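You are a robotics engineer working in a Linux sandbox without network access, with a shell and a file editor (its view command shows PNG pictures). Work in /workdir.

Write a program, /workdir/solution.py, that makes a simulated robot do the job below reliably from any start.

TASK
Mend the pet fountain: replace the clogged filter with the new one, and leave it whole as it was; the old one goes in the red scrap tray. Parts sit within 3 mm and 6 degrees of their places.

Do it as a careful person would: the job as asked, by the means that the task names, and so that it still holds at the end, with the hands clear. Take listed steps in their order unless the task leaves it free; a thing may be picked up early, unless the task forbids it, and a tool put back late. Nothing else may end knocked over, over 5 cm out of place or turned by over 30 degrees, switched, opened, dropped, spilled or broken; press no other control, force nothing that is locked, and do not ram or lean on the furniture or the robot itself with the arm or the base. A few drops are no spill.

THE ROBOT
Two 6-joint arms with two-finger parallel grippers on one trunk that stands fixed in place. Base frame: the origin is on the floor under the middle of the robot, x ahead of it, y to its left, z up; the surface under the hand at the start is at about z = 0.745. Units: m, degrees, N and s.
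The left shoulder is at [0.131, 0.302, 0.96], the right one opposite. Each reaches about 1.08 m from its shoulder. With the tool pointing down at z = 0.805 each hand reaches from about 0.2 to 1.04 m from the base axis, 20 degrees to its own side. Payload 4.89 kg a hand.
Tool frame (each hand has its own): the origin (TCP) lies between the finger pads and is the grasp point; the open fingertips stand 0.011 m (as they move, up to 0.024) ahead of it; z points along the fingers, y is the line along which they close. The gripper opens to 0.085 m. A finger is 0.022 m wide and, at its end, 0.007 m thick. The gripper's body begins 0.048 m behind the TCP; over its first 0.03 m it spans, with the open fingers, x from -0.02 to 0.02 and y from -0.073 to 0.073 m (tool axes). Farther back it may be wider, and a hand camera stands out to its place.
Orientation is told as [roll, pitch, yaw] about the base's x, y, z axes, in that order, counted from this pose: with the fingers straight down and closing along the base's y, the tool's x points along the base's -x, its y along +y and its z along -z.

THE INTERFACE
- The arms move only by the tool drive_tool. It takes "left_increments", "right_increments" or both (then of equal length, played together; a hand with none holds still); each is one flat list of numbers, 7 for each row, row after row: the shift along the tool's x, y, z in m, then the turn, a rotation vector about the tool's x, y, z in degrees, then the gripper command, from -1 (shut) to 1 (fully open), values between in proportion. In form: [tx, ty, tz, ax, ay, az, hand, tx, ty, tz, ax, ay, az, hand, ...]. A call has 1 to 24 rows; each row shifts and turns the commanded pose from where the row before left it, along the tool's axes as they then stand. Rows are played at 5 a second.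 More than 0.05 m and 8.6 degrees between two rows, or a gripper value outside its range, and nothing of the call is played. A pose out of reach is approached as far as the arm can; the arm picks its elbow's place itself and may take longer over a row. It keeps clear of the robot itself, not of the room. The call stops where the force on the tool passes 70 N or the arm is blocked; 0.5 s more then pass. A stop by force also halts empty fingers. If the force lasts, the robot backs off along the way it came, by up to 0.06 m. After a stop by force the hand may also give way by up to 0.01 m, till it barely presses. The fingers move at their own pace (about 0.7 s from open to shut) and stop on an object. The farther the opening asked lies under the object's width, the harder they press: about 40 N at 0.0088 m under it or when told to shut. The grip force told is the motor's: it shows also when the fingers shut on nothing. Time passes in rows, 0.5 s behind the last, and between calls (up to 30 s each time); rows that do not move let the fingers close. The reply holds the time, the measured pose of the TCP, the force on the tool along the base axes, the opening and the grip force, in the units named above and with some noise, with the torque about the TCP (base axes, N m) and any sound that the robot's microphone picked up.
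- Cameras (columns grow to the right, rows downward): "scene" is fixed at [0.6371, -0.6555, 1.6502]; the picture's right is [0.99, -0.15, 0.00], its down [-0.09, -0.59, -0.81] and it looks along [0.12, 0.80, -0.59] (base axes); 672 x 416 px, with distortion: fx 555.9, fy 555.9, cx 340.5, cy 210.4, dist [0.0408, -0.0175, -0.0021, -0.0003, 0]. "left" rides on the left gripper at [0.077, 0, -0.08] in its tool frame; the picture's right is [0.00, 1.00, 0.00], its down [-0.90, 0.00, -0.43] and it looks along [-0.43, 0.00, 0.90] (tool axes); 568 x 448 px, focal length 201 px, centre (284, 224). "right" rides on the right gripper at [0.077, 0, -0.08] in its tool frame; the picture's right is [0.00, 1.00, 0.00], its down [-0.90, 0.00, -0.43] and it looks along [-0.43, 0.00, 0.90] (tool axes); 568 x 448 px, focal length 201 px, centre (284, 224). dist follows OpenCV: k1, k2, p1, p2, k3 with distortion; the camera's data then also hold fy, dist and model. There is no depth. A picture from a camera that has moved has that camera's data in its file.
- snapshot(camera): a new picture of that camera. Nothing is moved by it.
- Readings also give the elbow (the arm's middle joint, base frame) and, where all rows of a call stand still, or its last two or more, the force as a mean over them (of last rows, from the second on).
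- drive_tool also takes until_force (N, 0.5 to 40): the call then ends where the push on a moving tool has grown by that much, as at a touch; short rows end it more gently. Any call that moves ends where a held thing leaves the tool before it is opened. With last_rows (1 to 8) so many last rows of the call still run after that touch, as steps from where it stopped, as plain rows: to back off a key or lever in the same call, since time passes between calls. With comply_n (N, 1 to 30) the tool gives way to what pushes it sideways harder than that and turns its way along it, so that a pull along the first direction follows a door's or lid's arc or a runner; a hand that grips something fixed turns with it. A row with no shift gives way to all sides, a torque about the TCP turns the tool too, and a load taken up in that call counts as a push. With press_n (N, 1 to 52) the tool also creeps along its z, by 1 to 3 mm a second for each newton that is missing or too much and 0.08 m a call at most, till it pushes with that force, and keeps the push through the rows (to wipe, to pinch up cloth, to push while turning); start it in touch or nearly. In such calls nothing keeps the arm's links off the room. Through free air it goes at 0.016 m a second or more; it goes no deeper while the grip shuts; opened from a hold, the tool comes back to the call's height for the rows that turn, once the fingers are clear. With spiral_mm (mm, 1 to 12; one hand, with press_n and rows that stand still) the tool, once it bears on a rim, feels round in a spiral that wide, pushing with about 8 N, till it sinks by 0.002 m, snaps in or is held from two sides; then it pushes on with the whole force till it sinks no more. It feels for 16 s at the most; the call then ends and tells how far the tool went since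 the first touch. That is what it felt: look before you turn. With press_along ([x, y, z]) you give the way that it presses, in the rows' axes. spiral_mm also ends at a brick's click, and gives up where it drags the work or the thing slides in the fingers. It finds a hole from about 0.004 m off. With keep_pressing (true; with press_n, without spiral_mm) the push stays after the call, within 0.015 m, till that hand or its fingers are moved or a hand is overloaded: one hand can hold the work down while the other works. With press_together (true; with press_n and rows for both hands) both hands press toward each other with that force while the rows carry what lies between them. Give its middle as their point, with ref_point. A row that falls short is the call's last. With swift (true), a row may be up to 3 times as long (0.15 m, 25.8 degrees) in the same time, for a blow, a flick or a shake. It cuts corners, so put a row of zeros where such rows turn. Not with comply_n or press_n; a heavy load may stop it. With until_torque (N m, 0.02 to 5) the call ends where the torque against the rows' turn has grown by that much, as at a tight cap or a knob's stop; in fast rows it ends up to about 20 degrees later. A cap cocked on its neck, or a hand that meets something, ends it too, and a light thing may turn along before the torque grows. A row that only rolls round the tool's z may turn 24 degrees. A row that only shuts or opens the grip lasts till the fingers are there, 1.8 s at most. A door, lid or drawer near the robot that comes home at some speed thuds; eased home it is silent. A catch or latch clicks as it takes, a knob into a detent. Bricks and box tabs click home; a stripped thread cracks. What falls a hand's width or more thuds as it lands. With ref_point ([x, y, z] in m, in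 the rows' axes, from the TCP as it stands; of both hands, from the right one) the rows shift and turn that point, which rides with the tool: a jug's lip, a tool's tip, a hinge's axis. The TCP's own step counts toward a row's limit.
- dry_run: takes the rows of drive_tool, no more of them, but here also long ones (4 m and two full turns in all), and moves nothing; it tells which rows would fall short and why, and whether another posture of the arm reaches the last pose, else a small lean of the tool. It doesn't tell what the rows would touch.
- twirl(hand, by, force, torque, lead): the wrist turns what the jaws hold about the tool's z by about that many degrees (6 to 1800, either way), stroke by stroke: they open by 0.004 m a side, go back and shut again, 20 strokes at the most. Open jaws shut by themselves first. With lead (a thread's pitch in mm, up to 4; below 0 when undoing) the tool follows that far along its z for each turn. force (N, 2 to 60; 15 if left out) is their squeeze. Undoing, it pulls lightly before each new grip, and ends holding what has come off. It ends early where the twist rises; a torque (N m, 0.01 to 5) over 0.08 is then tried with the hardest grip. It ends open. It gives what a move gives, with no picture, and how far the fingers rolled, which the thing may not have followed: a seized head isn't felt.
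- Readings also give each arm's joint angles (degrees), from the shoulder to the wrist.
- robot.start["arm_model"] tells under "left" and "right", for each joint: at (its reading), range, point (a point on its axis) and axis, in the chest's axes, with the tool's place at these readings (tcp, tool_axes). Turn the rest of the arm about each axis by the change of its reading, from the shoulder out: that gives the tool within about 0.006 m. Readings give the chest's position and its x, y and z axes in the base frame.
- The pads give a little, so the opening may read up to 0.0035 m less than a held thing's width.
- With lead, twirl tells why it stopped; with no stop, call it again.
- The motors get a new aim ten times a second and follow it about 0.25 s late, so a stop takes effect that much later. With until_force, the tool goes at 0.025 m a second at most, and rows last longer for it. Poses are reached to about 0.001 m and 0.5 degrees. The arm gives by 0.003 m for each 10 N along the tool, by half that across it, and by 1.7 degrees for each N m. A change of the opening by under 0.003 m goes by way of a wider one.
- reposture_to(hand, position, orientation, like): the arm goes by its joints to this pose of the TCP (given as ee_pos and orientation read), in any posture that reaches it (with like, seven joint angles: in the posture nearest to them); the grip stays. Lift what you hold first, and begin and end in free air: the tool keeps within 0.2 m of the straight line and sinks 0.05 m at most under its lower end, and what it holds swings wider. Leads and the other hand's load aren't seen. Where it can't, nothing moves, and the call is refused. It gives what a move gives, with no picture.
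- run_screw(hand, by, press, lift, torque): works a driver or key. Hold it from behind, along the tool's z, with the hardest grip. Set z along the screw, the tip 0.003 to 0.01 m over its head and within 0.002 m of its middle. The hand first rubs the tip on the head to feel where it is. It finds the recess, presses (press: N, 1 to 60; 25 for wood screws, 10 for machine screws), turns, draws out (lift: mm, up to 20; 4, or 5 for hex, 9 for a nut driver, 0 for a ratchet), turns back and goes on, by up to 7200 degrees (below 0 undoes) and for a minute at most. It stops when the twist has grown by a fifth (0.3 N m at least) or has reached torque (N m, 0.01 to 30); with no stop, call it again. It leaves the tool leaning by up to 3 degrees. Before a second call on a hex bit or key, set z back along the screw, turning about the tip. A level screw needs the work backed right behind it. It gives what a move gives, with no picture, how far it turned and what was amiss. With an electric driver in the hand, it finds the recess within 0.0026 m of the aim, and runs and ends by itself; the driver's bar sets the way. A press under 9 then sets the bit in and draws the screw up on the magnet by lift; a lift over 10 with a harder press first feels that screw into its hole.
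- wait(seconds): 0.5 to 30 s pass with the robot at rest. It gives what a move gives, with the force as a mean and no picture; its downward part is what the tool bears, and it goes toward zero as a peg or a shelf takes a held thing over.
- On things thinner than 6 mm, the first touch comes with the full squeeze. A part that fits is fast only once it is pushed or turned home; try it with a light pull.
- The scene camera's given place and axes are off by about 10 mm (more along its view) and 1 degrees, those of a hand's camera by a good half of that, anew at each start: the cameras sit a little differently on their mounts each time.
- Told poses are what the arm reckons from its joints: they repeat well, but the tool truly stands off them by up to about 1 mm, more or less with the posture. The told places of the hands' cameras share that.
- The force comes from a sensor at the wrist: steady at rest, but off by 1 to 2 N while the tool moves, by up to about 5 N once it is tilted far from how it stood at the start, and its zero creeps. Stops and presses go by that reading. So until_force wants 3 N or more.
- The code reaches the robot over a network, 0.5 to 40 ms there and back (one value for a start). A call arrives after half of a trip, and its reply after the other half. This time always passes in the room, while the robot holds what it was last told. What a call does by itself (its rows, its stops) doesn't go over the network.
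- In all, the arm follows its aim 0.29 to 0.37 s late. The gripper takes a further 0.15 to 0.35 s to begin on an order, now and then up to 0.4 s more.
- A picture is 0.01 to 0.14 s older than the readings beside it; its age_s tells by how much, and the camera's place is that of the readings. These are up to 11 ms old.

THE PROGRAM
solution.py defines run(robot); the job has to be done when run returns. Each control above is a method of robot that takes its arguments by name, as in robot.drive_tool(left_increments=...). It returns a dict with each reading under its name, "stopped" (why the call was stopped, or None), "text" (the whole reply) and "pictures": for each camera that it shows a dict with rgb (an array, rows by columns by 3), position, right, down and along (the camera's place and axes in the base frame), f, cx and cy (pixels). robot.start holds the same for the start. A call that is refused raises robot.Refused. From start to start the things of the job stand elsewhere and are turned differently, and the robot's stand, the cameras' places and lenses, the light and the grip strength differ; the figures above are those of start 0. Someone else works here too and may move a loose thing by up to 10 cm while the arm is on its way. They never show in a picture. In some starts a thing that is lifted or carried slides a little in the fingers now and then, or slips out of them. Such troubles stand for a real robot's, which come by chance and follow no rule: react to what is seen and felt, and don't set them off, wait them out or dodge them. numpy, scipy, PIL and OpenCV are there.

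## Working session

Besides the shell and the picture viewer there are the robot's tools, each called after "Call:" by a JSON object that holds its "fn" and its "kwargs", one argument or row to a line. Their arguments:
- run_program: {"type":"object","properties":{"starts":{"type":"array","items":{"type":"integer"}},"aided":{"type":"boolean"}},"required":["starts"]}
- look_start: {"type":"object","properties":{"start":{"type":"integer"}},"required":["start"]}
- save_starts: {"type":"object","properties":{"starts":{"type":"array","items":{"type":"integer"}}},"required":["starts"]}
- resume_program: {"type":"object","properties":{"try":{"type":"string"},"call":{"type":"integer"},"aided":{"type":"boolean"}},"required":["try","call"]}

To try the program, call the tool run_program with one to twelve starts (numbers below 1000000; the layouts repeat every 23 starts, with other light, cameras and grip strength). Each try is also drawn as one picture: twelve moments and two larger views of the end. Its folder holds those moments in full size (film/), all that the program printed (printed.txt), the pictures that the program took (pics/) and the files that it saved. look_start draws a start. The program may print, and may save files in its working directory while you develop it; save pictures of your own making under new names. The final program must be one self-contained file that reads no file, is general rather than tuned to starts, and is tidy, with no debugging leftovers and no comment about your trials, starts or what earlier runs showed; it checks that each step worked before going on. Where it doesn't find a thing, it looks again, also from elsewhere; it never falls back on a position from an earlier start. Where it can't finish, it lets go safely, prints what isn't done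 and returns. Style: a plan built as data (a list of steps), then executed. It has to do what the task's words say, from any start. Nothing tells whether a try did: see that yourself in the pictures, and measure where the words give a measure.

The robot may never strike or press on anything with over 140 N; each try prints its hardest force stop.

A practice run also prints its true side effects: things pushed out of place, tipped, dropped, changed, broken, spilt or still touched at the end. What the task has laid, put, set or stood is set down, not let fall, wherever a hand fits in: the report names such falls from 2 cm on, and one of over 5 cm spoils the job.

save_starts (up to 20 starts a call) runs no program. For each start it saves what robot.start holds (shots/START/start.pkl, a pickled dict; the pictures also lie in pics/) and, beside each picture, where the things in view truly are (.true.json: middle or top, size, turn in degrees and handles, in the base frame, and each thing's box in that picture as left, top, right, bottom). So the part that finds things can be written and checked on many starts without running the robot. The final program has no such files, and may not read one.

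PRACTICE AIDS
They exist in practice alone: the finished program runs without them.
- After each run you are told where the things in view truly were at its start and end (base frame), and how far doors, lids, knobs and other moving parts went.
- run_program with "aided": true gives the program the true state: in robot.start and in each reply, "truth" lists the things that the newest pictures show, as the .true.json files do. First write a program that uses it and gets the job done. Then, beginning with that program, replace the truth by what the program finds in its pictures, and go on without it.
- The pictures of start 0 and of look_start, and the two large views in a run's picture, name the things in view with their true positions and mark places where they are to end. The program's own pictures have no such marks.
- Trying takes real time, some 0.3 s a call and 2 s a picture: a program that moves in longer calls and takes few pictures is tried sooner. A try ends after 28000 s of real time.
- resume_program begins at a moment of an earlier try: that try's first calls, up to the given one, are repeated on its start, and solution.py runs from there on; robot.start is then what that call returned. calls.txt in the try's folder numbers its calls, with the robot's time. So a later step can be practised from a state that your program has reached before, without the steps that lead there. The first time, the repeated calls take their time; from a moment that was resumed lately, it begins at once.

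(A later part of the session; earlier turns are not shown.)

```bash
cd /workdir && cat src/c_parts.py src/d_scene.py
```

```text
# ---------------------------------------------------------------- finding round parts

SPOKES = heading(np.arange(0, 360, 5.0))


def outline(view, foot, profile):
    """For each spoke, the point of a turned body that is seen farthest out."""
    radius, height = np.array(profile).T
    drop = view.eye[2] - foot[2]
    reach = (radius * drop + (SPOKES @ (foot - view.eye))[:, None] * height) / (drop - height)
    widest = reach.argmax(1)
    return foot + SPOKES * radius[widest, None] + UP * height[widest, None]


def trace(view, points, spokes, finder, margin):
    """Search for an edge along a spoke through each point. Returns those in sight, their misfits and weights."""
    step = view.grain(points.mean(0)) / 3
    half = int(np.ceil(margin / step))
    offsets = np.arange(-half - 12, half + 13) * step
    strips = points[:, None] + spokes[:, None] * offsets[:, None]
    curve, trust = finder(view.sample(view.rgb, strips))
    free = view.sees(strips)
    before, after = np.roll(curve, 1, 1), np.roll(curve, -1, 1)
    peaks = (curve > before) & (curve >= after) & (np.abs(offsets) <= half * step) & free
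    worth = peaks * trust * (1 - 0.5 * (offsets / (half * step)) ** 2)
    best = np.arange(len(spokes)), worth.argmax(1)
    bend = np.minimum(before[best] - 2 * curve[best] + after[best], -1e-9)
    misfit = offsets[best[1]] + step * np.clip((before[best] - after[best]) / (2 * bend), -1, 1)
    seen = free[:, half + 9:half + 16].all(1)
    return points[seen], spokes[seen], misfit[seen], (peaks * trust)[best][seen]


def robust_change(rows, misfit, trust, grain, width, stiffness, drawn):
    """Solve rows @ change = misfit, heedless of outliers and drawn toward a change with some stiffness."""
    change = np.zeros(rows.shape[1])
    for scale in np.geomspace(width, 0.0002, 6):
        weight = trust / (1 + ((misfit - rows @ change) / np.maximum(scale, 0.5 * grain)) ** 2) ** 2 / grain ** 2
        change = np.linalg.solve(rows.T * weight @ rows + np.diag(stiffness), rows.T * weight @ misfit + stiffness * drawn)
    return change


def fit_circles(views, part, guess, doubt, margin):
    """Fit a part's place to its circles in some views; doubt is that of the guess's height."""
    foot, quality = np.array(guess, float), 0.0
    pairs = [(view, circle) for view in views for circle in part.circles]
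    for width in (margin, margin / 2, 0.002, 0.0015):
        rows, misfits, trusts, grains = [], [], [], []
        for index, (view, (profile, finder)) in enumerate(pairs):
            grain = view.grain(foot + part.height * UP)
            points, spokes, misfit, trust = trace(view, outline(view, foot, profile), SPOKES, finder, max(width, 2 * grain))
            if len(points) < 16:
                return Sighting(foot, 0.0)
            sight = points - view.eye
            row = np.zeros((len(points), 3 + len(pairs)))
            row[:, :2] = spokes[:, :2]
            row[:, 2] = (spokes * sight).sum(1) / -sight[:, 2]
            row[:, 3 + index] = 1
            rows.append(row)
            misfits.append(misfit)
            trusts.append(trust)
            grains.append(np.full(len(points), grain))
        owner = np.concatenate([np.full(len(row), i // len(part.circles)) for i, row in enumerate(rows)])
        row, misfit, trust, grain = map(np.concatenate, (rows, misfits, trusts, grains))
        stiffness = 1 / np.array([0.01, 0.01, doubt] + [0.0002] * len(pairs)) ** 2
        drawn = np.r_[0, 0, guess[2] - foot[2], np.zeros(len(pairs))]
        change = robust_change(row, misfit, trust, grain, width, stiffness, drawn)
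        foot = foot + change[:3]
        if foot[2] + part.height > min(view.eye[2] for view in views) - 0.04:
            return Sighting(foot, 0.0)
        good = (np.abs(misfit - row @ change) < np.maximum(0.0006, 0.8 * grain)) * ramp(trust, 0.1, 0.5)
        quality = min(good[owner == i].mean() for i in range(len(views)))
    return Sighting(foot, float(quality))


def face(view, foot, part):
    """Colours from the part's top, between its hole and its rim."""
    radii = np.linspace(0.55, 0.8, 4) * part.radius
    points = foot + part.height * UP * (0.7 if part is DOME else 1) + SPOKES[:, None] * radii[:, None]
    return view.sample(view.rgb, points)[view.sees(points)]


def looks_like(view, foot, part):
    if part is BOWL:
        return True
    colours = face(view, foot, part)
    if len(colours) < 60:
        return False
    if part is SPOUT or part is DOME:
        return part.colour(colours).mean() > 0.65
    light = colours.mean(1)
    mottled = np.median(np.abs(np.diff(light))) / (light.mean() + 10)
    cool = np.median(coolness(colours))
    if part is OLD_FILTER:
        return mottled > 0.09 and cool < -0.07
    return mottled < 0.09 and (0.02 < cool < 0.22 if part is CAGE else abs(cool) < 0.16)


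def dark_dots(view):
    """The pixels of all small round dark spots."""
    light = cv2.GaussianBlur(np.log(view.rgb.mean(2) + 20), (0, 0), 1.3)
    xx, yy, xy = (cv2.Sobel(light, -1, a, b) for a, b in ((2, 0), (0, 2), (1, 1)))
    mean, split = (xx + yy) / 2, np.hypot((xx - yy) / 2, xy)
    round_ = mean - split
    peaks = (round_ == cv2.dilate(round_, np.ones((5, 5)))) & (round_ > 0.012) & (split < 0.6 * mean)
    y, x = np.nonzero(peaks & (view.free > 0))
    shifts = [(a - b) / (2 * np.minimum(a - 2 * mean[y, x] + b, -1e-9))
              for a, b in ((mean[y, x - 1], mean[y, x + 1]), (mean[y - 1, x], mean[y + 1, x]))]
    return np.stack([x, y], 1) + np.clip(np.stack(shifts, 1), -1, 1)


def disc_holes(pose):
    """The holes of a disc with this place, turn, and tilt as a rotation vector."""
    ring = HOLE_RING * heading(pose[3] + np.arange(HOLE_COUNT) * 360 / HOLE_COUNT) + HOLE_HEIGHT * UP
    return pose[:3] + Rotation.from_rotvec([pose[4], pose[5], 0]).apply(ring)


def match_holes(view, dots, pose, slack):
    """Which holes have a dot within the slack, those dots, and how many holes are in sight."""
    holes = disc_holes(pose)
    gaps = np.linalg.norm(view.pixel(holes)[:, None] - dots, axis=2)
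    seen = view.sees(holes[None])[0]
    found = seen & (gaps.min(1) * view.grain(pose[:3]) < slack)
    return found, dots[gaps.argmin(1)[found]], int(seen.sum())


def fit_disc(view, guess, span, doubt):
    """Find the disc by its ring of holes, within span of the guess."""
    dots, starts, step = dark_dots(view), [], 0.002
    if len(dots) < 8:
        return Sighting(guess, 0.0)
    for z in guess[2] + 0.005 * np.arange(-round(2 * doubt / 0.005), round(2 * doubt / 0.005) + 1):
        spots = view.onto(dots, z + HOLE_HEIGHT)
        spots = spots[apart(spots, guess) < span + HOLE_RING + 0.005]
        middles = square(at_height(guess, z), span, step)
        cells = ((spots[:, None] - HOLE_RING * heading(np.arange(0, 360, 1.0)) - middles[0, 0]) / step)
        cells = cells[..., :2].round().astype(int).reshape(-1, 2)
        inside = ((cells >= 0) & (cells < len(middles))).all(1)
        phases = np.tile(np.exp(1j * np.radians(HOLE_COUNT * np.arange(0, 360, 1.0))), len(spots))
        votes = np.zeros(middles.shape[:2], complex)
        np.add.at(votes, (cells[inside, 1], cells[inside, 0]), phases[inside])
        votes = cv2.blur(votes.real, (2, 2)) + 1j * cv2.blur(votes.imag, (2, 2))
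        top = np.unravel_index(np.abs(votes).argmax(), votes.shape)
        turn = np.degrees(np.angle(votes[top])) / HOLE_COUNT
        starts.append((abs(votes[top]), np.r_[middles[top] - FLAT * step / 2, turn, 0, 0]))
    best = Sighting(guess, 0.0)
    for _, pose in sorted(starts, key=lambda start: -start[0])[:3]:
        for slack in (0.005, 0.004, 0.003, 0.002):
            found, pixels, _ = match_holes(view, dots, pose, slack)
            if found.sum() < 7:
                break
            pose = least_squares(
                lambda p: np.r_[(view.pixel(disc_holes(p)[found]) - pixels).ravel(), 3 * p[4:]],
                pose, loss="soft_l1", f_scale=0.4, x_scale=[1e-3, 1e-3, 1e-3, 1, 0.01, 0.01]).x
        else:
            found, _, in_sight = match_holes(view, dots, pose, 0.0012)
            quality = found.sum() / max(in_sight, 10)
            if quality > best.quality:
                best = Sighting(pose[:3], quality, turned([*pose[4:], 0])[:, 2])
    return best


def likely_places(view, part, guess, span, count, standing=True):
    """The places within span of the guess where the picture is most like the part."""
    step = 0.001 if span < 0.05 else 0.002
    level = {DOME: 0.3, CAGE: 0.8}.get(part, 1.0) * part.height
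    points = square(guess + level * UP, span + part.radius + 0.012, step)
    rgb, seen = view.sample(view.rgb, points, cv2.INTER_LINEAR), view.sees(points).astype(np.float32)
    around = np.linalg.norm(square(np.zeros(3), part.radius + 0.012, step), axis=-1)

    def mean(image, low, high):
        band = ((around >= low) & (around <= high)).astype(np.float32)
        weight = cv2.filter2D(seen, -1, band / band.sum())
        return cv2.filter2D(image * seen, -1, band / band.sum()) / np.maximum(weight, 0.05), weight

    def contrast(image, inner, outer):
        (first, weight), (second, _) = mean(image, *inner), mean(image, *outer)
        return (first - second) * ramp(weight, 0.2, 0.5)

    edge = part.radius
    body, beyond = (0.45 * edge, edge - 0.001), (edge + 0.002, edge + 0.008)
    if part is BOWL:
        light, rim = -darkness(rgb), (0.082, 0.0855)
        score = contrast(light, rim, (0.077, 0.081)) + contrast(light, rim, (0.087, 0.091))
    elif part is NEW_FILTER and standing:
        tint, rim = blue_tint(rgb), (edge - 0.002, edge + 0.001)
        score = np.minimum(contrast(tint, rim, (0.014, 0.018)), contrast(tint, rim, beyond))
    elif part is NEW_FILTER:
        tint = cv2.morphologyEx(blue_tint(rgb), cv2.MORPH_TOPHAT, np.ones((round(0.01 / step),) * 2))
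        score = contrast(tint, (0, edge + 0.002), (edge + 0.005, edge + 0.012))
    else:
        likeness = grime(rgb, 0.004 / step) if part is OLD_FILTER else part.colour(rgb)
        score = contrast(likeness, body if standing and part is not CAGE else (0, edge), beyond)
    score[apart(points, guess) > span] = -1
    places = []
    for _ in range(count):
        top = np.unravel_index(score.argmax(), score.shape)
        if score[top] > 0:
            places.append(points[top] - level * UP)
            score[apart(points, points[top]) < (0.012 if standing else 0.03)] = -1
    return places


ENOUGH = {BOWL: 0.45, OLD_FILTER: 0.25, SPOUT: 0.45}


def sight(view, part, guess, span, doubt):
    """The part standing within span of the guess, or None."""
    if part is DISC:
        sightings = [fit_disc(view, guess, span, doubt)]
    else:
        places = [guess] + likely_places(view, part, guess, span, 2 if span < 0.05 else 6)
        sightings = [fit_circles([view], part, place, doubt, 0.005) for place in places]
        sightings = [s for s in sightings if s.quality > 0 and looks_like(view, s.place, part)]
    sightings = [s for s in sightings if s.quality > ENOUGH.get(part, 0.6)]
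    return max(sightings, key=lambda s: s.quality, default=None)


# ---------------------------------------------------------------- finding parts that have fallen

def across(axis):
    """Unit vectors all round an axis."""
    first = np.cross(axis, UP if abs(axis[2]) < 0.9 else heading(0))
    first /= np.linalg.norm(first)
    return SPOKES[::2, :2] @ np.array([first, np.cross(axis, first)])


def unit(vectors):
    return vectors / np.maximum(np.linalg.norm(vectors, axis=-1, keepdims=True), 1e-9)


def contour(view, part, middle, axis):
    """Points on a part's outline, or on the visible rims of a filter, and the spokes across that line."""
    round_ = across(axis)
    if part in FILTERS:
        ends, radial = np.repeat([[1], [-1]], len(round_), 0) * axis, np.vstack([round_, round_])
        points = middle + 0.0223 * radial + 0.008 * ends
        facing = np.maximum(*[(way * unit(view.eye - points)).sum(1) for way in (ends, radial)]) > 0.1
        points, along = points[facing], np.cross(axis, radial[facing])
    else:
        corners = np.vstack([middle + radius * round_ + (z - part.height / 2) * axis for radius, z in part.profile])
        pixels = view.pixel(corners).astype(np.float32)
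        hull = cv2.convexHull(pixels, returnPoints=False)[:, 0]
        hull = np.r_[hull, hull[0]]
        run = np.r_[0, np.linalg.norm(np.diff(pixels[hull], axis=0), axis=1).cumsum()]
        side, share = np.divmod(np.interp(np.linspace(0, run[-1], 49)[:-1], run, np.arange(len(run))), 1)
        along = np.diff(corners[hull], axis=0)[side.astype(int)]
        points = corners[hull[side.astype(int)]] + share[:, None] * along
    return points, unit(np.cross(along, points - view.eye))


def fit_contours(views, part, middle, axis):
    """Fit a part that lies anyhow to its contours in some views."""
    finder = line_of(part.colour) if part in FILTERS else part.circles[0][1]
    for width in (0.005, 0.004, 0.003, 0.002, 0.002):
        traces = [trace(view, *contour(view, part, middle, axis), finder, width) for view in views]
        grain = np.concatenate([np.full(len(found[0]), view.grain(middle)) for view, found in zip(views, traces)])
        points, spokes, misfit, trust = map(np.concatenate, zip(*traces))
        rows = np.hstack([spokes, np.cross(points - middle, spokes)])
        change = robust_change(rows, misfit, trust, grain, width, 1 / np.repeat([0.003, 0.15], 3) ** 2, 0)
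        middle, axis = middle + change[:3], turned(change[3:]) @ axis
    good = ramp(trust, 0.1, 0.5) / (1 + ((misfit - rows @ change) / (0.7 * grain)) ** 2)
    return Sighting(middle - part.height / 2 * axis, good.sum() / max(len(good), 36 * len(views)), axis)


def fit_lying(views, part, guess):
    """The likeliest way in which a part lies near the guess, but for which end is which."""
    images = [cv2.GaussianBlur(part.colour(view.rgb), (0, 0), 0.0015 / view.grain(guess)) for view in views]
    offsets = (0, -0.004, 0.004) if part in FILTERS else (-0.0025, 0.0025)

    def score(middles, axis):
        total, middle = 0, middles.mean(0)
        for view, image in zip(views, images):
            points, spokes = contour(view, part, middle, axis)
            points = points + (middles - middle)[:, None]
            on, *off = (view.sample(image, points + offset * spokes, cv2.INTER_LINEAR) for offset in offsets)
            total += (np.minimum(on - np.max(off, 0), 0.8) * view.sees(points)).mean(1)
        return total

    leans = ((0, 1), (30, 6), (60, 12), (90, 12), (120, 12), (150, 6), (180, 1))
    layers = [square(views[0].onto(views[0].pixel(guess), z), 0.015, 0.003).reshape(-1, 3)
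              for z in np.arange(TABLE_Z + 0.008, CARRY_Z + 0.01, 0.006)]
    starts = []
    for tilt, count in leans[:4] if part in FILTERS or part is CAGE else leans:
        for azimuth in np.arange(count) * 360 / count:
            axis = -leaning(azimuth, tilt)[:, 2]
            scores = np.concatenate([score(layer, axis) for layer in layers])
            starts.append((scores.max() + (tilt % 180 == 0), np.vstack(layers)[scores.argmax()], axis))
    starts.sort(key=lambda start: -start[0])
    return max((fit_contours(views, part, *start[1:]) for start in starts[:10]), key=lambda seen: seen.quality)


def fit_tilted_disc(view, guess, span):
    """Find the disc, however it leans, by seeing it from cameras that lean with it."""
    sightings = [fit_disc(view, guess, span, 0.02)]
    for turn in (turned(np.radians(20) * spoke) for spoke in SPOKES[::9]):
        tilted = copy(view)
        tilted.eye, tilted.axes = guess + (view.eye - guess) @ turn, view.axes @ turn
        seen = fit_disc(tilted, guess, span, 0.025)
        sightings.append(Sighting(guess + turn @ (seen.place - guess), seen.quality, turn @ seen.axis))
    return max(sightings, key=lambda seen: seen.quality)


def mouths_match(views, part, seen):
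    """How well the holes in a part's ends are seen where they should be."""
    matches = []
    for view in views:
        for end, mouth in zip((-1, 1), part.mouths):
            if end * seen.axis @ unit(view.eye - seen.middle(part)) > 0.25:
                rims = [[seen.place + mouth[1] * seen.axis + (mouth[0] + margin) * across(seen.axis)]
                        for margin in (-0.0015, 0.0015)] if mouth else None
                inner, outer = (darkness(view.sample(view.rgb, np.array(rim))) for rim in rims) if mouth else (0.1, 0)
                matches.append(np.tanh(4 * (inner - outer)).mean())
    return np.mean(matches or 0.4)


def way_up(views, part, seen):
    """A sighting with the part's top at the right end."""
    if part in FILTERS:
        return seen if seen.axis[2] > 0 else seen.reversed(part)
    both = seen, fit_contours(views, part, seen.middle(part), -seen.axis)
    return max(both, key=lambda seen: seen.quality + mouths_match(views, part, seen))

# ---------------------------------------------------------------- finding the flat things

@dataclass
class Frame:
    """The place and turn of a thing that stands level."""
    place: np.ndarray
    yaw: float

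    def axes(self):
        return np.stack([heading(self.yaw), heading(self.yaw + 90), UP], 1)

    def at(self, local):
        return self.place + np.asarray(local) @ self.axes().T

    def local(self, points):
        return (points - self.place) @ self.axes()


def rectangle(half_x, half_y, z):
    return np.array([(-half_x, -half_y, z), (half_x, -half_y, z), (half_x, half_y, z), (-half_x, half_y, z)])


# The faces of each thing in its own frame, which lies on the table.
BOARD = [rectangle(0.33, 0.16, 0.01)]
TRAY = [rectangle(0.055, 0.045, 0.032), rectangle(0.055, 0.045, 0.011)]
LEAFLET = [np.array([(-0.21, -0.095, 0.0), (0.21, -0.095, 0.0), (0.21, 0.058, 0.265), (-0.21, 0.058, 0.265)]),
           rectangle(0.21, 0.096, 0.002)]


def edge_pairs(faces, margin):
    """Points just inside and just outside the edges of some rectangles."""
    pairs = []
    for corners in faces:
        for start, end in zip(corners, np.roll(corners, -1, 0)):
            out = (start + end) / 2 - corners.mean(0)
            out *= margin / np.linalg.norm(out)
            pairs += [(point - out, point + out) for point in np.linspace(start, end, 14)[1:-1]]
    return np.array(pairs)


def fit_frame(views, kind, faces, places, yaws, coarse):
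    """The frame in which the faces' edges best part the pixels of a kind from the others."""
    def scorer(margin, blur):
        images = [cv2.GaussianBlur(kind(view.rgb), (0, 0), blur) for view in views]
        pairs = edge_pairs(faces, margin)

        def score(places, yaw):
            points = places[:, None] + Frame(np.zeros(3), yaw).at(pairs.reshape(-1, 3))
            total = 0
            for view, image in zip(views, images):
                value, seen = view.sample(image, points, cv2.INTER_LINEAR), view.sees(points)
                total += ((value[:, ::2] - value[:, 1::2]) * (seen[:, ::2] & seen[:, 1::2])).mean(1)
            return total / len(views)
        return score

    rough = scorer(coarse, 2)
    scores = np.array([rough(places, yaw) for yaw in yaws])
    turn, spot = np.unravel_index(scores.argmax(), scores.shape)
    pose, steps = np.r_[places[spot, :2], yaws[turn]], np.diag([coarse / 2, coarse / 2, 2])
    for score in (rough, scorer(0.004, 1)):
        result = minimize(lambda p: -score(np.array([[p[0], p[1], TABLE_Z]]), p[2])[0], pose,
                          method="Nelder-Mead", options={"initial_simplex": np.vstack([pose, pose + steps])})
        pose = result.x
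    return Frame(np.array([pose[0], pose[1], TABLE_Z]), float(pose[2])), -float(result.fun)


def not_wood(rgb):
    return 1 - woodness(rgb)


def find_board(views):
    places = square(np.array([0.8, 0.2, TABLE_Z]), 0.45, 0.025).reshape(-1, 3)
    board, score = fit_frame(views, not_wood, BOARD, places, np.arange(-45, 135, 5), 0.02)
    return board if score > 0.25 else None


def find_leaflet(views, board):
    places = square(board.at([0, 0.45, 0]), 0.35, 0.02).reshape(-1, 3)
    places = places[board.local(places)[:, 1] > 0.2]
    leaflet, score = fit_frame(views, not_wood, LEAFLET, places, board.yaw + np.arange(-40, 41, 5), 0.018)
    return leaflet if score > 0.15 else None


def find_tray(views, board):
    points = square(board.at([0, 0, 0.03]), 0.5, 0.005)
    red = sum(view.sample(redness(view.rgb), points) * view.sees(points) for view in views)
    red = cv2.blur(red, (15, 15)) * (np.abs(board.local(points)[..., 1]) < 0.3)
    places = square(at_height(points[np.unravel_index(red.argmax(), red.shape)], TABLE_Z), 0.03, 0.006)
    tray, score = fit_frame(views, redness, TRAY, places.reshape(-1, 3), board.yaw + np.arange(-90, 90, 10), 0.008)
    return tray if score > 0.15 else None


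def find_fountain(view, board):
    """Roughly where the fountain stands, by its yellow spout."""
    points = square(at_height(board.place, BOARD_Z + SPOUT.seat + SPOUT.height), 0.35, 0.002)
    yellow = cv2.GaussianBlur(view.sample(yellowness(view.rgb), points) * view.sees(points), (0, 0), 5)
    blue = cv2.blur(view.sample(blueness(view.rgb), points), (41, 41))
    score = yellow * (blue > 0.03) * (np.abs(board.local(points)[..., 1]) < 0.16)
    top = np.unravel_index(score.argmax(), score.shape)
    return at_height(points[top], BOARD_Z) if score[top] > 0.12 else None


def table_depth(views, board):
    """How far the table reaches behind the board's middle."""
    along, back = np.meshgrid(np.arange(-0.15, 0.3, 0.01), np.arange(0.3, 0.9, 0.004))
    points = board.at(np.stack([along, back, 0 * back], -1))
    seen = sum(view.sees(points) for view in views).sum(1)
    wood = sum(view.sample(woodness(view.rgb), points) * view.sees(points) for view in views).sum(1)
    return float(back[np.cumsum(wood - 0.5 * seen).argmax(), 0])


def grey_balance(view, board):
    """The factors that make the board grey."""
    points = board.at(square(np.array([-0.2, 0.0, 0.01]), 0.1, 0.004))
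    colour = np.median(view.sample(view.rgb, points)[view.sees(points)], 0)
    return colour.mean() / colour


# ---------------------------------------------------------------- calibrating the camera

def spout_mouth(view, guess):
    """The pixel of the dark mouth in the yellow spout, or None."""
    points = square(guess, 0.045, 0.001)
    yellow = cv2.GaussianBlur(view.sample(yellowness(view.rgb), points) * view.sees(points), (0, 0), 9)
    if yellow.max() < 0.2:
        return None
    points = square(points[np.unravel_index(yellow.argmax(), yellow.shape)], 0.012, 0.00025)
    red = view.sample(view.rgb, points)[..., 0].copy()
    pit = cv2.GaussianBlur(red, (0, 0), 20) - cv2.GaussianBlur(red, (0, 0), 10)
    return view.pixel(points[np.unravel_index(pit.argmax(), pit.shape)])


def fit_mount(views, bowl):
    """The camera's true mount and the disc's place, from pictures of the whole fountain, or None."""
    mouth = bowl + (SPOUT.seat + SPOUT_MOUTH) * UP
    mouths = [(view, spout_mouth(view, mouth)) for view in views]
    mouths = [(view, pixel) for view, pixel in mouths if pixel is not None]
    if len(mouths) < 5:
        return None

    def misfit(unknowns, holes):
        errors = [unknowns[:3] * 40, unknowns[3:6] * 20]
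        for view in views:
            view.remount(unknowns[:6])
        errors += [0.3 * (view.pixel(unknowns[6:9]) - pixel) for view, pixel in mouths]
        errors += [(view.pixel(disc_holes(unknowns[9:])[found]) - pixels).ravel() for view, found, pixels in holes]
        return np.concatenate(errors)

    unknowns = least_squares(misfit, np.r_[np.zeros(6), mouth], args=([],), loss="soft_l1", f_scale=0.2).x
    misfit(unknowns, [])
    disc = unknowns[6:9] - (SPOUT.seat + SPOUT_MOUTH - DISC.seat) * UP
    dots = [dark_dots(view) for view in views]
    turn = max(np.arange(0, 360 / HOLE_COUNT), key=lambda turn: sum(
        match_holes(view, spots, np.r_[disc, turn, 0, 0], 0.002)[0].sum() for view, spots in zip(views, dots)))
    unknowns = np.r_[unknowns, disc, turn, 0, 0]
    for slack in (0.004, 0.002):
        holes = [(view, *match_holes(view, spots, unknowns[9:], slack)[:2]) for view, spots in zip(views, dots)]
        unknowns = least_squares(misfit, unknowns, args=(holes,), loss="cauchy", f_scale=0.4, x_scale="jac").x
        errors = np.abs(misfit(unknowns, holes))
    if sum(found.sum() >= 8 for _, found, _ in holes) < 4 or np.median(errors) > 0.4:
        return None
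    return unknowns[:6], unknowns[9:12]
```

```bash
cd /workdir && cat src/e_arm.py src/f_room.py
```

```text
# ---------------------------------------------------------------- the arms

SHOULDERS = {"left": np.array([0.06, 0.42, 0.96]), "right": np.array([0.06, -0.42, 0.96])}
WRIST = 0.242


def arm_pan(side, tcp, axes):
    """The azimuth of the plane in which an arm bends."""
    reach = tcp - WRIST * axes[:, 2] - SHOULDERS[side]
    offset = np.degrees(np.arcsin(0.134 / max(np.hypot(*reach[:2]), 0.2)))
    return bearing(reach) + np.copysign(offset, SHOULDERS[side][1])


def lean_of(tcp, axes):
    """The left tool's azimuth, counted from the wrist's stop, and its tilt."""
    stop = arm_pan("left", tcp, axes)
    azimuth = stop + (bearing(axes[:, 1]) + 90 - stop) % 360
    return azimuth, float(np.degrees(np.arctan2(axes[:, 2] @ heading(azimuth), -axes[2, 2])))


def way_between(start, end, count):
    """Poses of the left tool on a straight way that doesn't turn the wrist past its stop."""
    leans = np.linspace(lean_of(*start), lean_of(*end), count + 1)
    return [(tcp, leaning(*lean)) for tcp, lean in zip(np.linspace(start[0], end[0], count + 1), leans)][1:]


def arm_shape(side, tcp, axes):
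    """Balls that cover an arm with its hand camera, as centres and radii, and the reach to spare."""
    shoulder, wrist, pan = SHOULDERS[side], tcp - WRIST * axes[:, 2], arm_pan(side, tcp, axes)
    sign = np.sign(shoulder[1])
    ahead, outer = heading(pan), heading(pan + 90 * sign)
    link = sign * np.cross(axes[:, 2], outer)
    link /= np.linalg.norm(link)
    knuckle = wrist - 0.1 * link
    forearm_end = knuckle + 0.127 * outer
    out, up = (forearm_end - shoulder) @ ahead, forearm_end[2] - shoulder[2]
    span = np.hypot(out, up)
    rise = np.arctan2(up, out) + np.arccos(min((0.425 ** 2 + span ** 2 - 0.392 ** 2) / (0.85 * span), 1))
    elbow = shoulder + 0.425 * (np.cos(rise) * ahead + np.sin(rise) * UP) - 0.007 * outer
    camera = tcp + axes @ CAMERA
    limbs = [(elbow - 0.145 * outer, elbow, 0.06), (elbow, forearm_end, 0.045),
             (forearm_end + 0.03 * outer, knuckle, 0.043), (knuckle - 0.045 * link, wrist, 0.043),
             (tcp - 0.28 * axes[:, 2], tcp - 0.11 * axes[:, 2], 0.043),
             (camera - 0.01 * axes[:, 2], camera - 0.03 * axes[:, 2], 0.028)]
    centres = np.vstack([np.linspace(start, end, 12) for start, end, _ in limbs])
    twisted = axes[:, 0] @ link > np.cos(np.radians(8)) or axes[:, 2] @ outer > 0.82
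    return centres, np.repeat([radius for *_, radius in limbs], 12), -1.0 if twisted else 0.817 - span


class Arm:
    """Straight moves of one hand, each checked against the robot's reply."""

    def __init__(self, robot, side):
        self.robot, self.side, self.reply = robot, side, robot.start
        self.place, self.axes = self.measured()
        self.opening = WIDEST
        self.holding = self.slipped = False

    def reading(self, name):
        return np.array(self.reply[f"{self.side}_{name}"])

    def measured(self):
        return self.reading("ee_pos"), posture(*self.reading("orientation"))

    def play(self, steps, **guards):
        """Play these shifts and turns; returns whether a touch that was asked for ended them."""
        grip = self.opening / WIDEST * 2 - 1
        rows = [float(value) for step in steps for value in (*step, grip)]
        self.reply = self.robot.drive_tool(**{f"{self.side}_increments": rows}, **guards)
        stop, (place, axes) = self.reply["stopped"] or "", self.measured()
        lag = Rotation.from_matrix(axes @ self.axes.T).as_rotvec()
        far_off = np.linalg.norm(place - self.place) > 0.004 or np.linalg.norm(lag) > 0.025
        short = "out of reach" in self.reply["text"]
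        unloaded = np.linalg.norm(self.reading("force")) < 4.5
        if stop or short or "press_n" in guards or (far_off and unloaded):
            self.place, self.axes = place, axes
        elif unloaded:
            self.place = self.place + 0.3 * (place - self.place)
            self.axes = turned(0.3 * lag) @ self.axes
        if self.holding and ("left the tool" in stop or self.reading("finger_force") < 3):
            self.open_to(self.opening + 0.03)
            self.slipped = True
            raise Setback("it slipped out of the fingers")
        if stop and not guards and np.any(steps):
            raise Trouble(f"the {self.side} arm was stopped: {stop}")
        if short and far_off and np.any(steps):
            raise Setback(f"the {self.side} arm fell short")
        return bool(stop)

    def go(self, place, axes=None, step=0.04, turn=7.0, **guards):
        """Move straight to a pose; returns whether a touch ended the move."""
        goal = place, self.axes if axes is None else axes
        while True:
            start, distance = (self.place, self.axes), np.linalg.norm(place - self.place)
            if self.side == "left" and axes is not None:
                angle = np.hypot(*np.subtract(lean_of(*goal), lean_of(*start)))
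                count = int(max(distance / step, angle / turn)) + 1
                poses = way_between(start, goal, count)
            else:
                spin = Rotation.from_matrix(self.axes.T @ goal[1]).as_rotvec()
                count = int(max(distance / step, np.degrees(np.linalg.norm(spin)) / turn)) + 1
                poses = [(self.place + share * (place - self.place), self.axes @ turned(share * spin))
                         for share in np.linspace(0, 1, count + 1)[1:]]
            steps = []
            for tcp, after in poses[:24]:
                spin = Rotation.from_matrix(self.axes.T @ after).as_rotvec(degrees=True)
                steps.append(np.r_[self.axes.T @ (tcp - self.place), spin])
                self.place, self.axes = tcp, after
            touched = self.play(steps, **guards)
            if touched or count <= 24:
                return touched

    def open_to(self, opening):
        self.opening, self.holding = min(opening, WIDEST), False
        self.play([np.zeros(6)])
        return float(self.reading("width"))

# ---------------------------------------------------------------- grips, and room for them

TILT = 30       # lets the post pass the palm, and puts the camera straight over a held part
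HOVER = 0.11
HIGH_Z, CLEAR_Z = 1.2, 0.915
TURNING_PLACE = np.array([0.6, 0.05, 0.0])      # near enough for the left hand to turn any way


def hanging(part):
    """How far below a part something may hang: the cage tends to cling to the disc."""
    return CAGE.height if part is DISC else 0.0


def part_grip(part, foot, azimuth, tilt=TILT):
    """The left tool's pose for holding a part that stands there."""
    tip, sin, cos = fingertip(part.waist - 0.002), np.sin(np.radians(tilt)), np.cos(np.radians(tilt))
    back, up = tip * sin - np.copysign(0.011 * cos - 0.002, sin), part.bite + tip * cos + 0.011 * abs(sin)
    return foot - back * heading(azimuth) + up * UP, leaning(azimuth, tilt)


def lowest(tcp, axes, opening):
    return tcp[2] + (np.vstack(gripper_blocks(opening)) @ axes[2]).min()


def fallen_grips(part, seen, shift):
    """Grips with a level closing line on a part that lies anyhow: pose, width, tilt, the part's lean and skew."""
    middle, axis = seen.middle(part), np.array(seen.axis)
    for azimuth in bearing(axis) + np.arange(0, 360, 10):
        skew = abs(axis @ heading(azimuth + 90))
        lean = np.degrees(np.arctan2(-axis @ heading(azimuth), axis[2]))
        for tilt in range(-45, 71, 5):
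            axes = leaning(azimuth, tilt)
            if skew > 0.97 and part not in (DOME, DISC):
                width, point, lean = part.height, middle - (part.radius - 0.012) * axes[:, 2], None
            elif skew < 0.2 and part is not DISC:
                width, point = part.waist, middle
            elif skew < 0.05 and abs(tilt - lean) < 33:
                width, point = part.waist, middle + 0.009 * axis
            else:
                continue
            tcp = point + shift - (fingertip(width) - 0.007) * axes[:, 2]
            short = middle[2] - part.depth(axis[2]) + 0.002 - lowest(tcp, axes, width)
            if short < 0.008:
                yield (tcp + max(short, 0) * UP, axes), width, tilt, lean, skew * (lean is not None)


def leaflet_grip(leaflet, back=0.0):
    """The right tool's pose for holding the leaflet's near edge, or so far short of that."""
    low, far, _, high = leaflet.at(LEAFLET[0])
    along, rising = (far - low) / np.linalg.norm(far - low), (high - low) / np.linalg.norm(high - low)
    sin, cos = np.sin(np.radians(33)), np.cos(np.radians(33))
    x, z = -sin * along - cos * rising, cos * along - sin * rising
    return low + 0.12 * rising + 0.026 * along - (0.024 + back) * z, np.stack([x, np.cross(z, x), z], 1)


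def usual_azimuth(place):
    return bearing(place - SHOULDERS["left"]) + 35


def camera_pose(target, turn, tilt, distance, right=0.0, up=0.0):
    """The left tool's pose for seeing a target so far to the right and up in the picture."""
    axes = leaning(usual_azimuth(target) + turn, tilt)
    sight_line = axes @ (np.array([-0.43, right, 0.9]) + up * np.array([0.9, 0, 0.43]))
    return target - distance * sight_line - axes @ CAMERA, axes


def outside(*gaps):
    return np.linalg.norm(np.maximum(gaps, 0), axis=0)


@cache
def gripper_skin(opening):
    points = [np.linspace(block[:, None], block, 4)[:2].reshape(-1, 3) for block in gripper_blocks(opening)]
    return np.unique(np.vstack(points), axis=0)


class Table:
    """What is known of the things on the table."""

    def __init__(self, board, depth, leaflet, bowl, tray):
        self.board, self.depth, self.leaflet, self.bowl, self.tray = board, depth, leaflet, bowl, tray
        self.loose = {}         # the parts that are off the post, with their places
        self.overviews = []

    def seat(self, part):
        return self.bowl + part.seat * UP

    def off_board(self, places):
        """How far places are beyond the board's edge; below zero on the board."""
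        return (np.abs(self.board.local(places)) - BOARD[0][2])[..., :2].max(-1)

    def ground(self, place):
        return at_height(place, BOARD_Z if self.off_board(place) < 0 else TABLE_Z)

    def in_bowl(self, place):
        return apart(place, self.bowl) < BOWL.radius and DISC in self.loose

    def in_tray(self, place):
        return (np.abs(self.tray.local(place)) < [0.05, 0.04, 0.045]).all()

    def place_of(self, part):
        return self.loose.get(part, self.seat(part))

    def seated(self, part, place):
        return apart(place, self.bowl) < 0.004 and -0.007 < place[2] - self.seat(part)[2] < 0.005

    def raised(self, place):
        """Whether a place is as high over the ground as the cage's top."""
        return abs(place[2] - self.ground(place)[2] - CAGE.height) < 0.005

    def cage_covered(self):
        return DISC in self.loose and self.raised(self.loose[DISC])

    def note(self, part, seen):
        """Record where a part is seen, with its height put right if it is near a known one."""
        if self.seated(part, seen):
            self.loose.pop(part, None)
            if part is DISC and seen[2] > self.seat(part)[2] - 0.0022:      # without the cage it sits lower
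                self.loose.pop(CAGE, None)
            return at_height(seen, self.seat(part)[2])
        ground = self.ground(seen)
        if part is DISC and self.raised(seen):
            self.loose[CAGE], seen = ground, ground + CAGE.height * UP
        self.loose[part] = ground if abs(ground[2] - seen[2]) < 0.004 and not self.in_bowl(seen) else seen
        return self.loose[part]

    def gaps(self, points, part=None, over_post=False):
        """How far each point is from everything but the ground and this part."""
        x, y, z = self.leaflet.local(points).T
        face = 0.5 * z - 0.866 * (y + 0.097)
        gaps = [outside(np.abs(x) - 0.21, np.maximum(face, outside(z - 0.265, y - 0.096)))]
        x, y, z = self.board.local(points).T
        gaps += [outside(-0.25 - x, self.depth - y), outside(-0.31 - x, self.depth + 0.03 - y)]
        gaps.append(np.where(points[:, 2] < BOARD_Z + 0.0005, np.maximum(self.off_board(points), 0), 1))
        radius, z = apart(points, self.bowl), points[:, 2] - BOARD_Z
        gaps.append(outside(np.abs(radius - 0.083) - 0.004, z - BOWL.height))
        if not over_post:
            gaps += [outside(radius - 0.008, z - POST_HEIGHT - 0.005), outside(radius - 0.024, z - OLD_FILTER.seat)]
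            gaps += [outside(radius - other.waist / 2, z - other.seat - other.height)
                     for other in (*FILTERS, CAGE, DOME, SPOUT) if other not in self.loose and other is not part]
        gaps += [outside(apart(points, place) - other.radius, points[:, 2] - place[2] - other.height)
                 for other, place in self.loose.items() if other is not part]
        if part is not OLD_FILTER:
            gaps.append(outside(*(np.abs(self.tray.local(points)) - TRAY[0][2]).T))
        return np.min(gaps, 0)

    def room(self, side, tcp, axes, skin, part=None):
        """The least gap that an arm leaves, with more weight for its gripper; below zero if out of reach."""
        centres, radii, spare = arm_shape(side, tcp, axes)
        over_post = part is not None and apart(tcp, self.bowl) < 0.02
        gaps = self.gaps(np.vstack([centres, tcp + skin @ axes.T]), part, over_post)
        arm = np.minimum(gaps[:len(radii)], centres[:, 2] - BOARD_Z) - radii
        return min(arm.min(), 2.5 * gaps[len(radii):].min(initial=1), 4 * spare)

    def roomiest(self, poses):
        """The first of these poses of the open left hand that has ample room, else the best, or None."""
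        rooms = [min(0.02, *(self.room("left", at_height(tcp, z), axes, gripper_skin(WIDEST))
                             for z in (tcp[2], max(tcp[2], CLEAR_Z)))) for tcp, axes in poses]
        return poses[int(np.argmax(rooms))] if max(rooms) > 0.005 else None

    def way(self, start, end, low):
        """Poses that take the left hand over everything, at least so high; None if there is no room."""
        def room(way):
            poses = [pose for leg in zip([start] + way, way + [end]) for pose in way_between(*leg, 8)]
            rooms = [self.room("left", *pose, gripper_skin(WIDEST)) if pose[0][2] > low - 0.001
                     else 4 * arm_shape("left", *pose)[2] for pose in poses[:-1]]
            return min(*rooms, 0.015)

        heights = [(max(start[0][2], z), max(end[0][2], z)) for z in (low, 1.05, HIGH_Z)]
        heights += [(z, z) for z in (1.1, 1.0, low)]
        ways = [[(at_height(start[0], first), start[1]), (at_height(end[0], last), end[1])] for first, last in heights]
        for z in (low + 0.03, 1.1):
            turns = [(at_height(TURNING_PLACE, z), leaning(lean_of(*pose)[0], 0)) for pose in (start, end)]
            ways += [[ways[0][0], *turns, ways[0][1]], [ways[5][0], *turns, ways[5][1]]]
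        best = next((way for way in ways if room(way) >= 0.015), None) or max(ways, key=room)
        return best + [end] if room(best) > -0.015 else None

    def best_lean(self, part, feet, tilts=(TILT,)):
        """The most room that the left arm can have with the part at all these places, and its lean."""
        skin, usual = gripper_skin(part.waist + 0.022), usual_azimuth(feet[0])
        options = []
        for tilt in tilts:
            for azimuth in usual + np.r_[-21:15:3, 15:150:10]:
                room = min(self.room("left", *part_grip(part, foot, azimuth, tilt), skin, part) for foot in feet)
                oddness = abs(azimuth - usual) + 4 * abs(tilt - TILT)
                options.append((min(room, 0.03) - oddness * 3e-5, room, azimuth, tilt))
        return max(options)[1:]

    def grip_lean(self, part, foot, tilt=TILT):
        """The room and azimuth for gripping a part at a place and for hovering over that."""
        return self.best_lean(part, [foot, at_height(foot, max(foot[2] + HOVER, CARRY_Z + hanging(part)))], [tilt])[:2]

    def free_spot(self, part, turning=False):
        """A level place for a part, on the board's near half or on the table round that."""
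        grid = self.board.at(square(np.array([-0.2, 0.1, 0]), 0.4, 0.01))
        wood = sum((view.sample(woodness(view.rgb), grid) - 0.5) * view.sees(grid) for view in self.overviews)
        step, base = self.off_board(grid), min(part.radius, 0.035)
        firm = (wood > 0) | (step < 0.02)
        inland = 0.01 * cv2.distanceTransform(firm.astype(np.uint8), cv2.DIST_L2, 5) - part.radius
        fit = ((step < -base - 0.008) | (step > part.radius + 0.02)) & (inland > base - part.radius + 0.025)
        fit &= (self.board.local(grid)[..., 0] < 0) & (apart(grid, self.bowl) > BOWL.radius)
        spots = at_height(grid[fit], BOARD_Z + 0.002)
        gaps = self.gaps(spots, part) - part.radius
        if part is not DISC and DISC not in self.loose:
            gaps = np.minimum(gaps, apart(spots, self.free_spot(DISC)) - DISC.radius - part.radius + 0.005)
        worth = np.minimum(gaps, 0.05) + 0.15 * np.minimum(inland[fit], 0.08)
        worth -= 0.1 * apart(spots, TURNING_PLACE) if turning else 0.03 * apart(spots, self.bowl)
        options = []
        for index in np.argsort(-worth):
            spot = self.ground(spots[index])
            if gaps[index] > 0.004 and all(apart(spot, other) > 0.02 for _, other in options):
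                room, azimuth = self.grip_lean(part, spot)
                if room > 0.02 and azimuth < usual_azimuth(spot) + 60:
                    return spot
                options.append((min(room, 0.02), spot))
        if not options:
            raise Trouble(f"there is no room to set the {part.name} down")
        return max(options, key=lambda option: option[0])[1]

    def righting(self, part, seen):
        """Poses for gripping a fallen part and for setting it down as upright as can be, and its width."""
        def room(pose, width):
            skin = gripper_skin(width + 0.016)
            return min(self.room("left", pose[0] + rise * UP, pose[1], skin, part) for rise in (0, 0.05, 0.16))

        def set_down(grip, width, tilt, rise):
            hold = grip[1].T @ (seen.middle(part) - grip[0])
            poses = [(spot + part.depth(rise) * UP - axes @ hold, axes)
                     for axes in (leaning(usual_azimuth(spot) + turn, tilt) for turn in range(-15, 320, 15))]
            short = max(spot[2] + 0.002 - lowest(*poses[0], width), 0)
            poses = [(tcp + short * UP, axes) for tcp, axes in poses]
            pose = max(poses, key=lambda pose: min(room(pose, width), 0.015))
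            return pose if short < 0.012 and room(pose, width) > 0.004 else None

        spot, middle, shifts = self.free_spot(part, turning=True), seen.middle(part), [0.0]
        if self.in_bowl(middle):        # the hand fits in only near the post, and not deep
            higher = (part.height / 2 - 0.001) * round(seen.axis[2]) ** 2
            shifts.append(0.006 * unit(FLAT * (self.bowl - middle)) + higher * UP)
        steepest = np.degrees(np.arctan2(part.radius, part.height / 2)) - 6
        options = []
        for pose, width, tilt, lean, skew in (grip for shift in shifts for grip in fallen_grips(part, seen, shift)):
            if (spare := min(room(pose, width), 0.015)) <= 0:
                continue
            outcomes = [(8, tilt, seen.axis[2])]
            if lean is not None:
                outcomes += [(rank, tilt + (side * goal - lean + 180) % 360 - 180, np.cos(np.radians(goal)))
                             for rank, goal in enumerate((0, 20, 40, steepest, 90)) for side in (1, -1)
                             if goal < max(abs(lean) - 10, 1)]
            for rank, final, rise in outcomes:
                cost = rank + 4 * skew - 100 * spare + ((tilt - 15) ** 2 + (final - 15) ** 2) / 5000
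                options.append((cost, pose, width, final, rise))
        tried = set()
        for _, pose, width, final, rise in sorted(options, key=lambda option: option[0]):
            if -45 <= final <= 81 and (key := (round(final / 3), rise)) not in tried:
                tried.add(key)
                if down := set_down(pose, width, final, rise):
                    return pose, down, width
        raise Trouble(f"the hand can't get at the {part.name}")

    def way_to_tray(self):
        """The places of the clogged filter from over the post to the tray's floor."""
        along = self.tray.axes()[:, 0]
        goal = self.tray.place - 0.02 * along * np.sign(along @ (self.tray.place - self.bowl))
        return [at_height(self.bowl + 0.42 * (goal - self.bowl), CARRY_Z),
                at_height(goal, TRAY_FLOOR_Z + 0.04), at_height(goal, TRAY_FLOOR_Z)]

    def scrap_lean(self):
        return self.best_lean(OLD_FILTER, [self.seat(OLD_FILTER)] + self.way_to_tray(), range(TILT, 46, 3))

    def leaflet_siding(self):
        """Where the leaflet leaves the left arm its way to the tray, within the right arm's reach."""
        def worth(leaflet):
            trial = Table(self.board, self.depth, leaflet, self.bowl, self.tray)
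            return min(trial.scrap_lean()[0], trial.room("right", *leaflet_grip(leaflet), np.empty((0, 3))), 0.03)

        places = [self.board.at([along, self.depth - 0.135, 0]) for along in (0.05, 0.1, 0.125, 0.15, 0.17)]
        return max((Frame(place, self.board.yaw) for place in places), key=worth)
```

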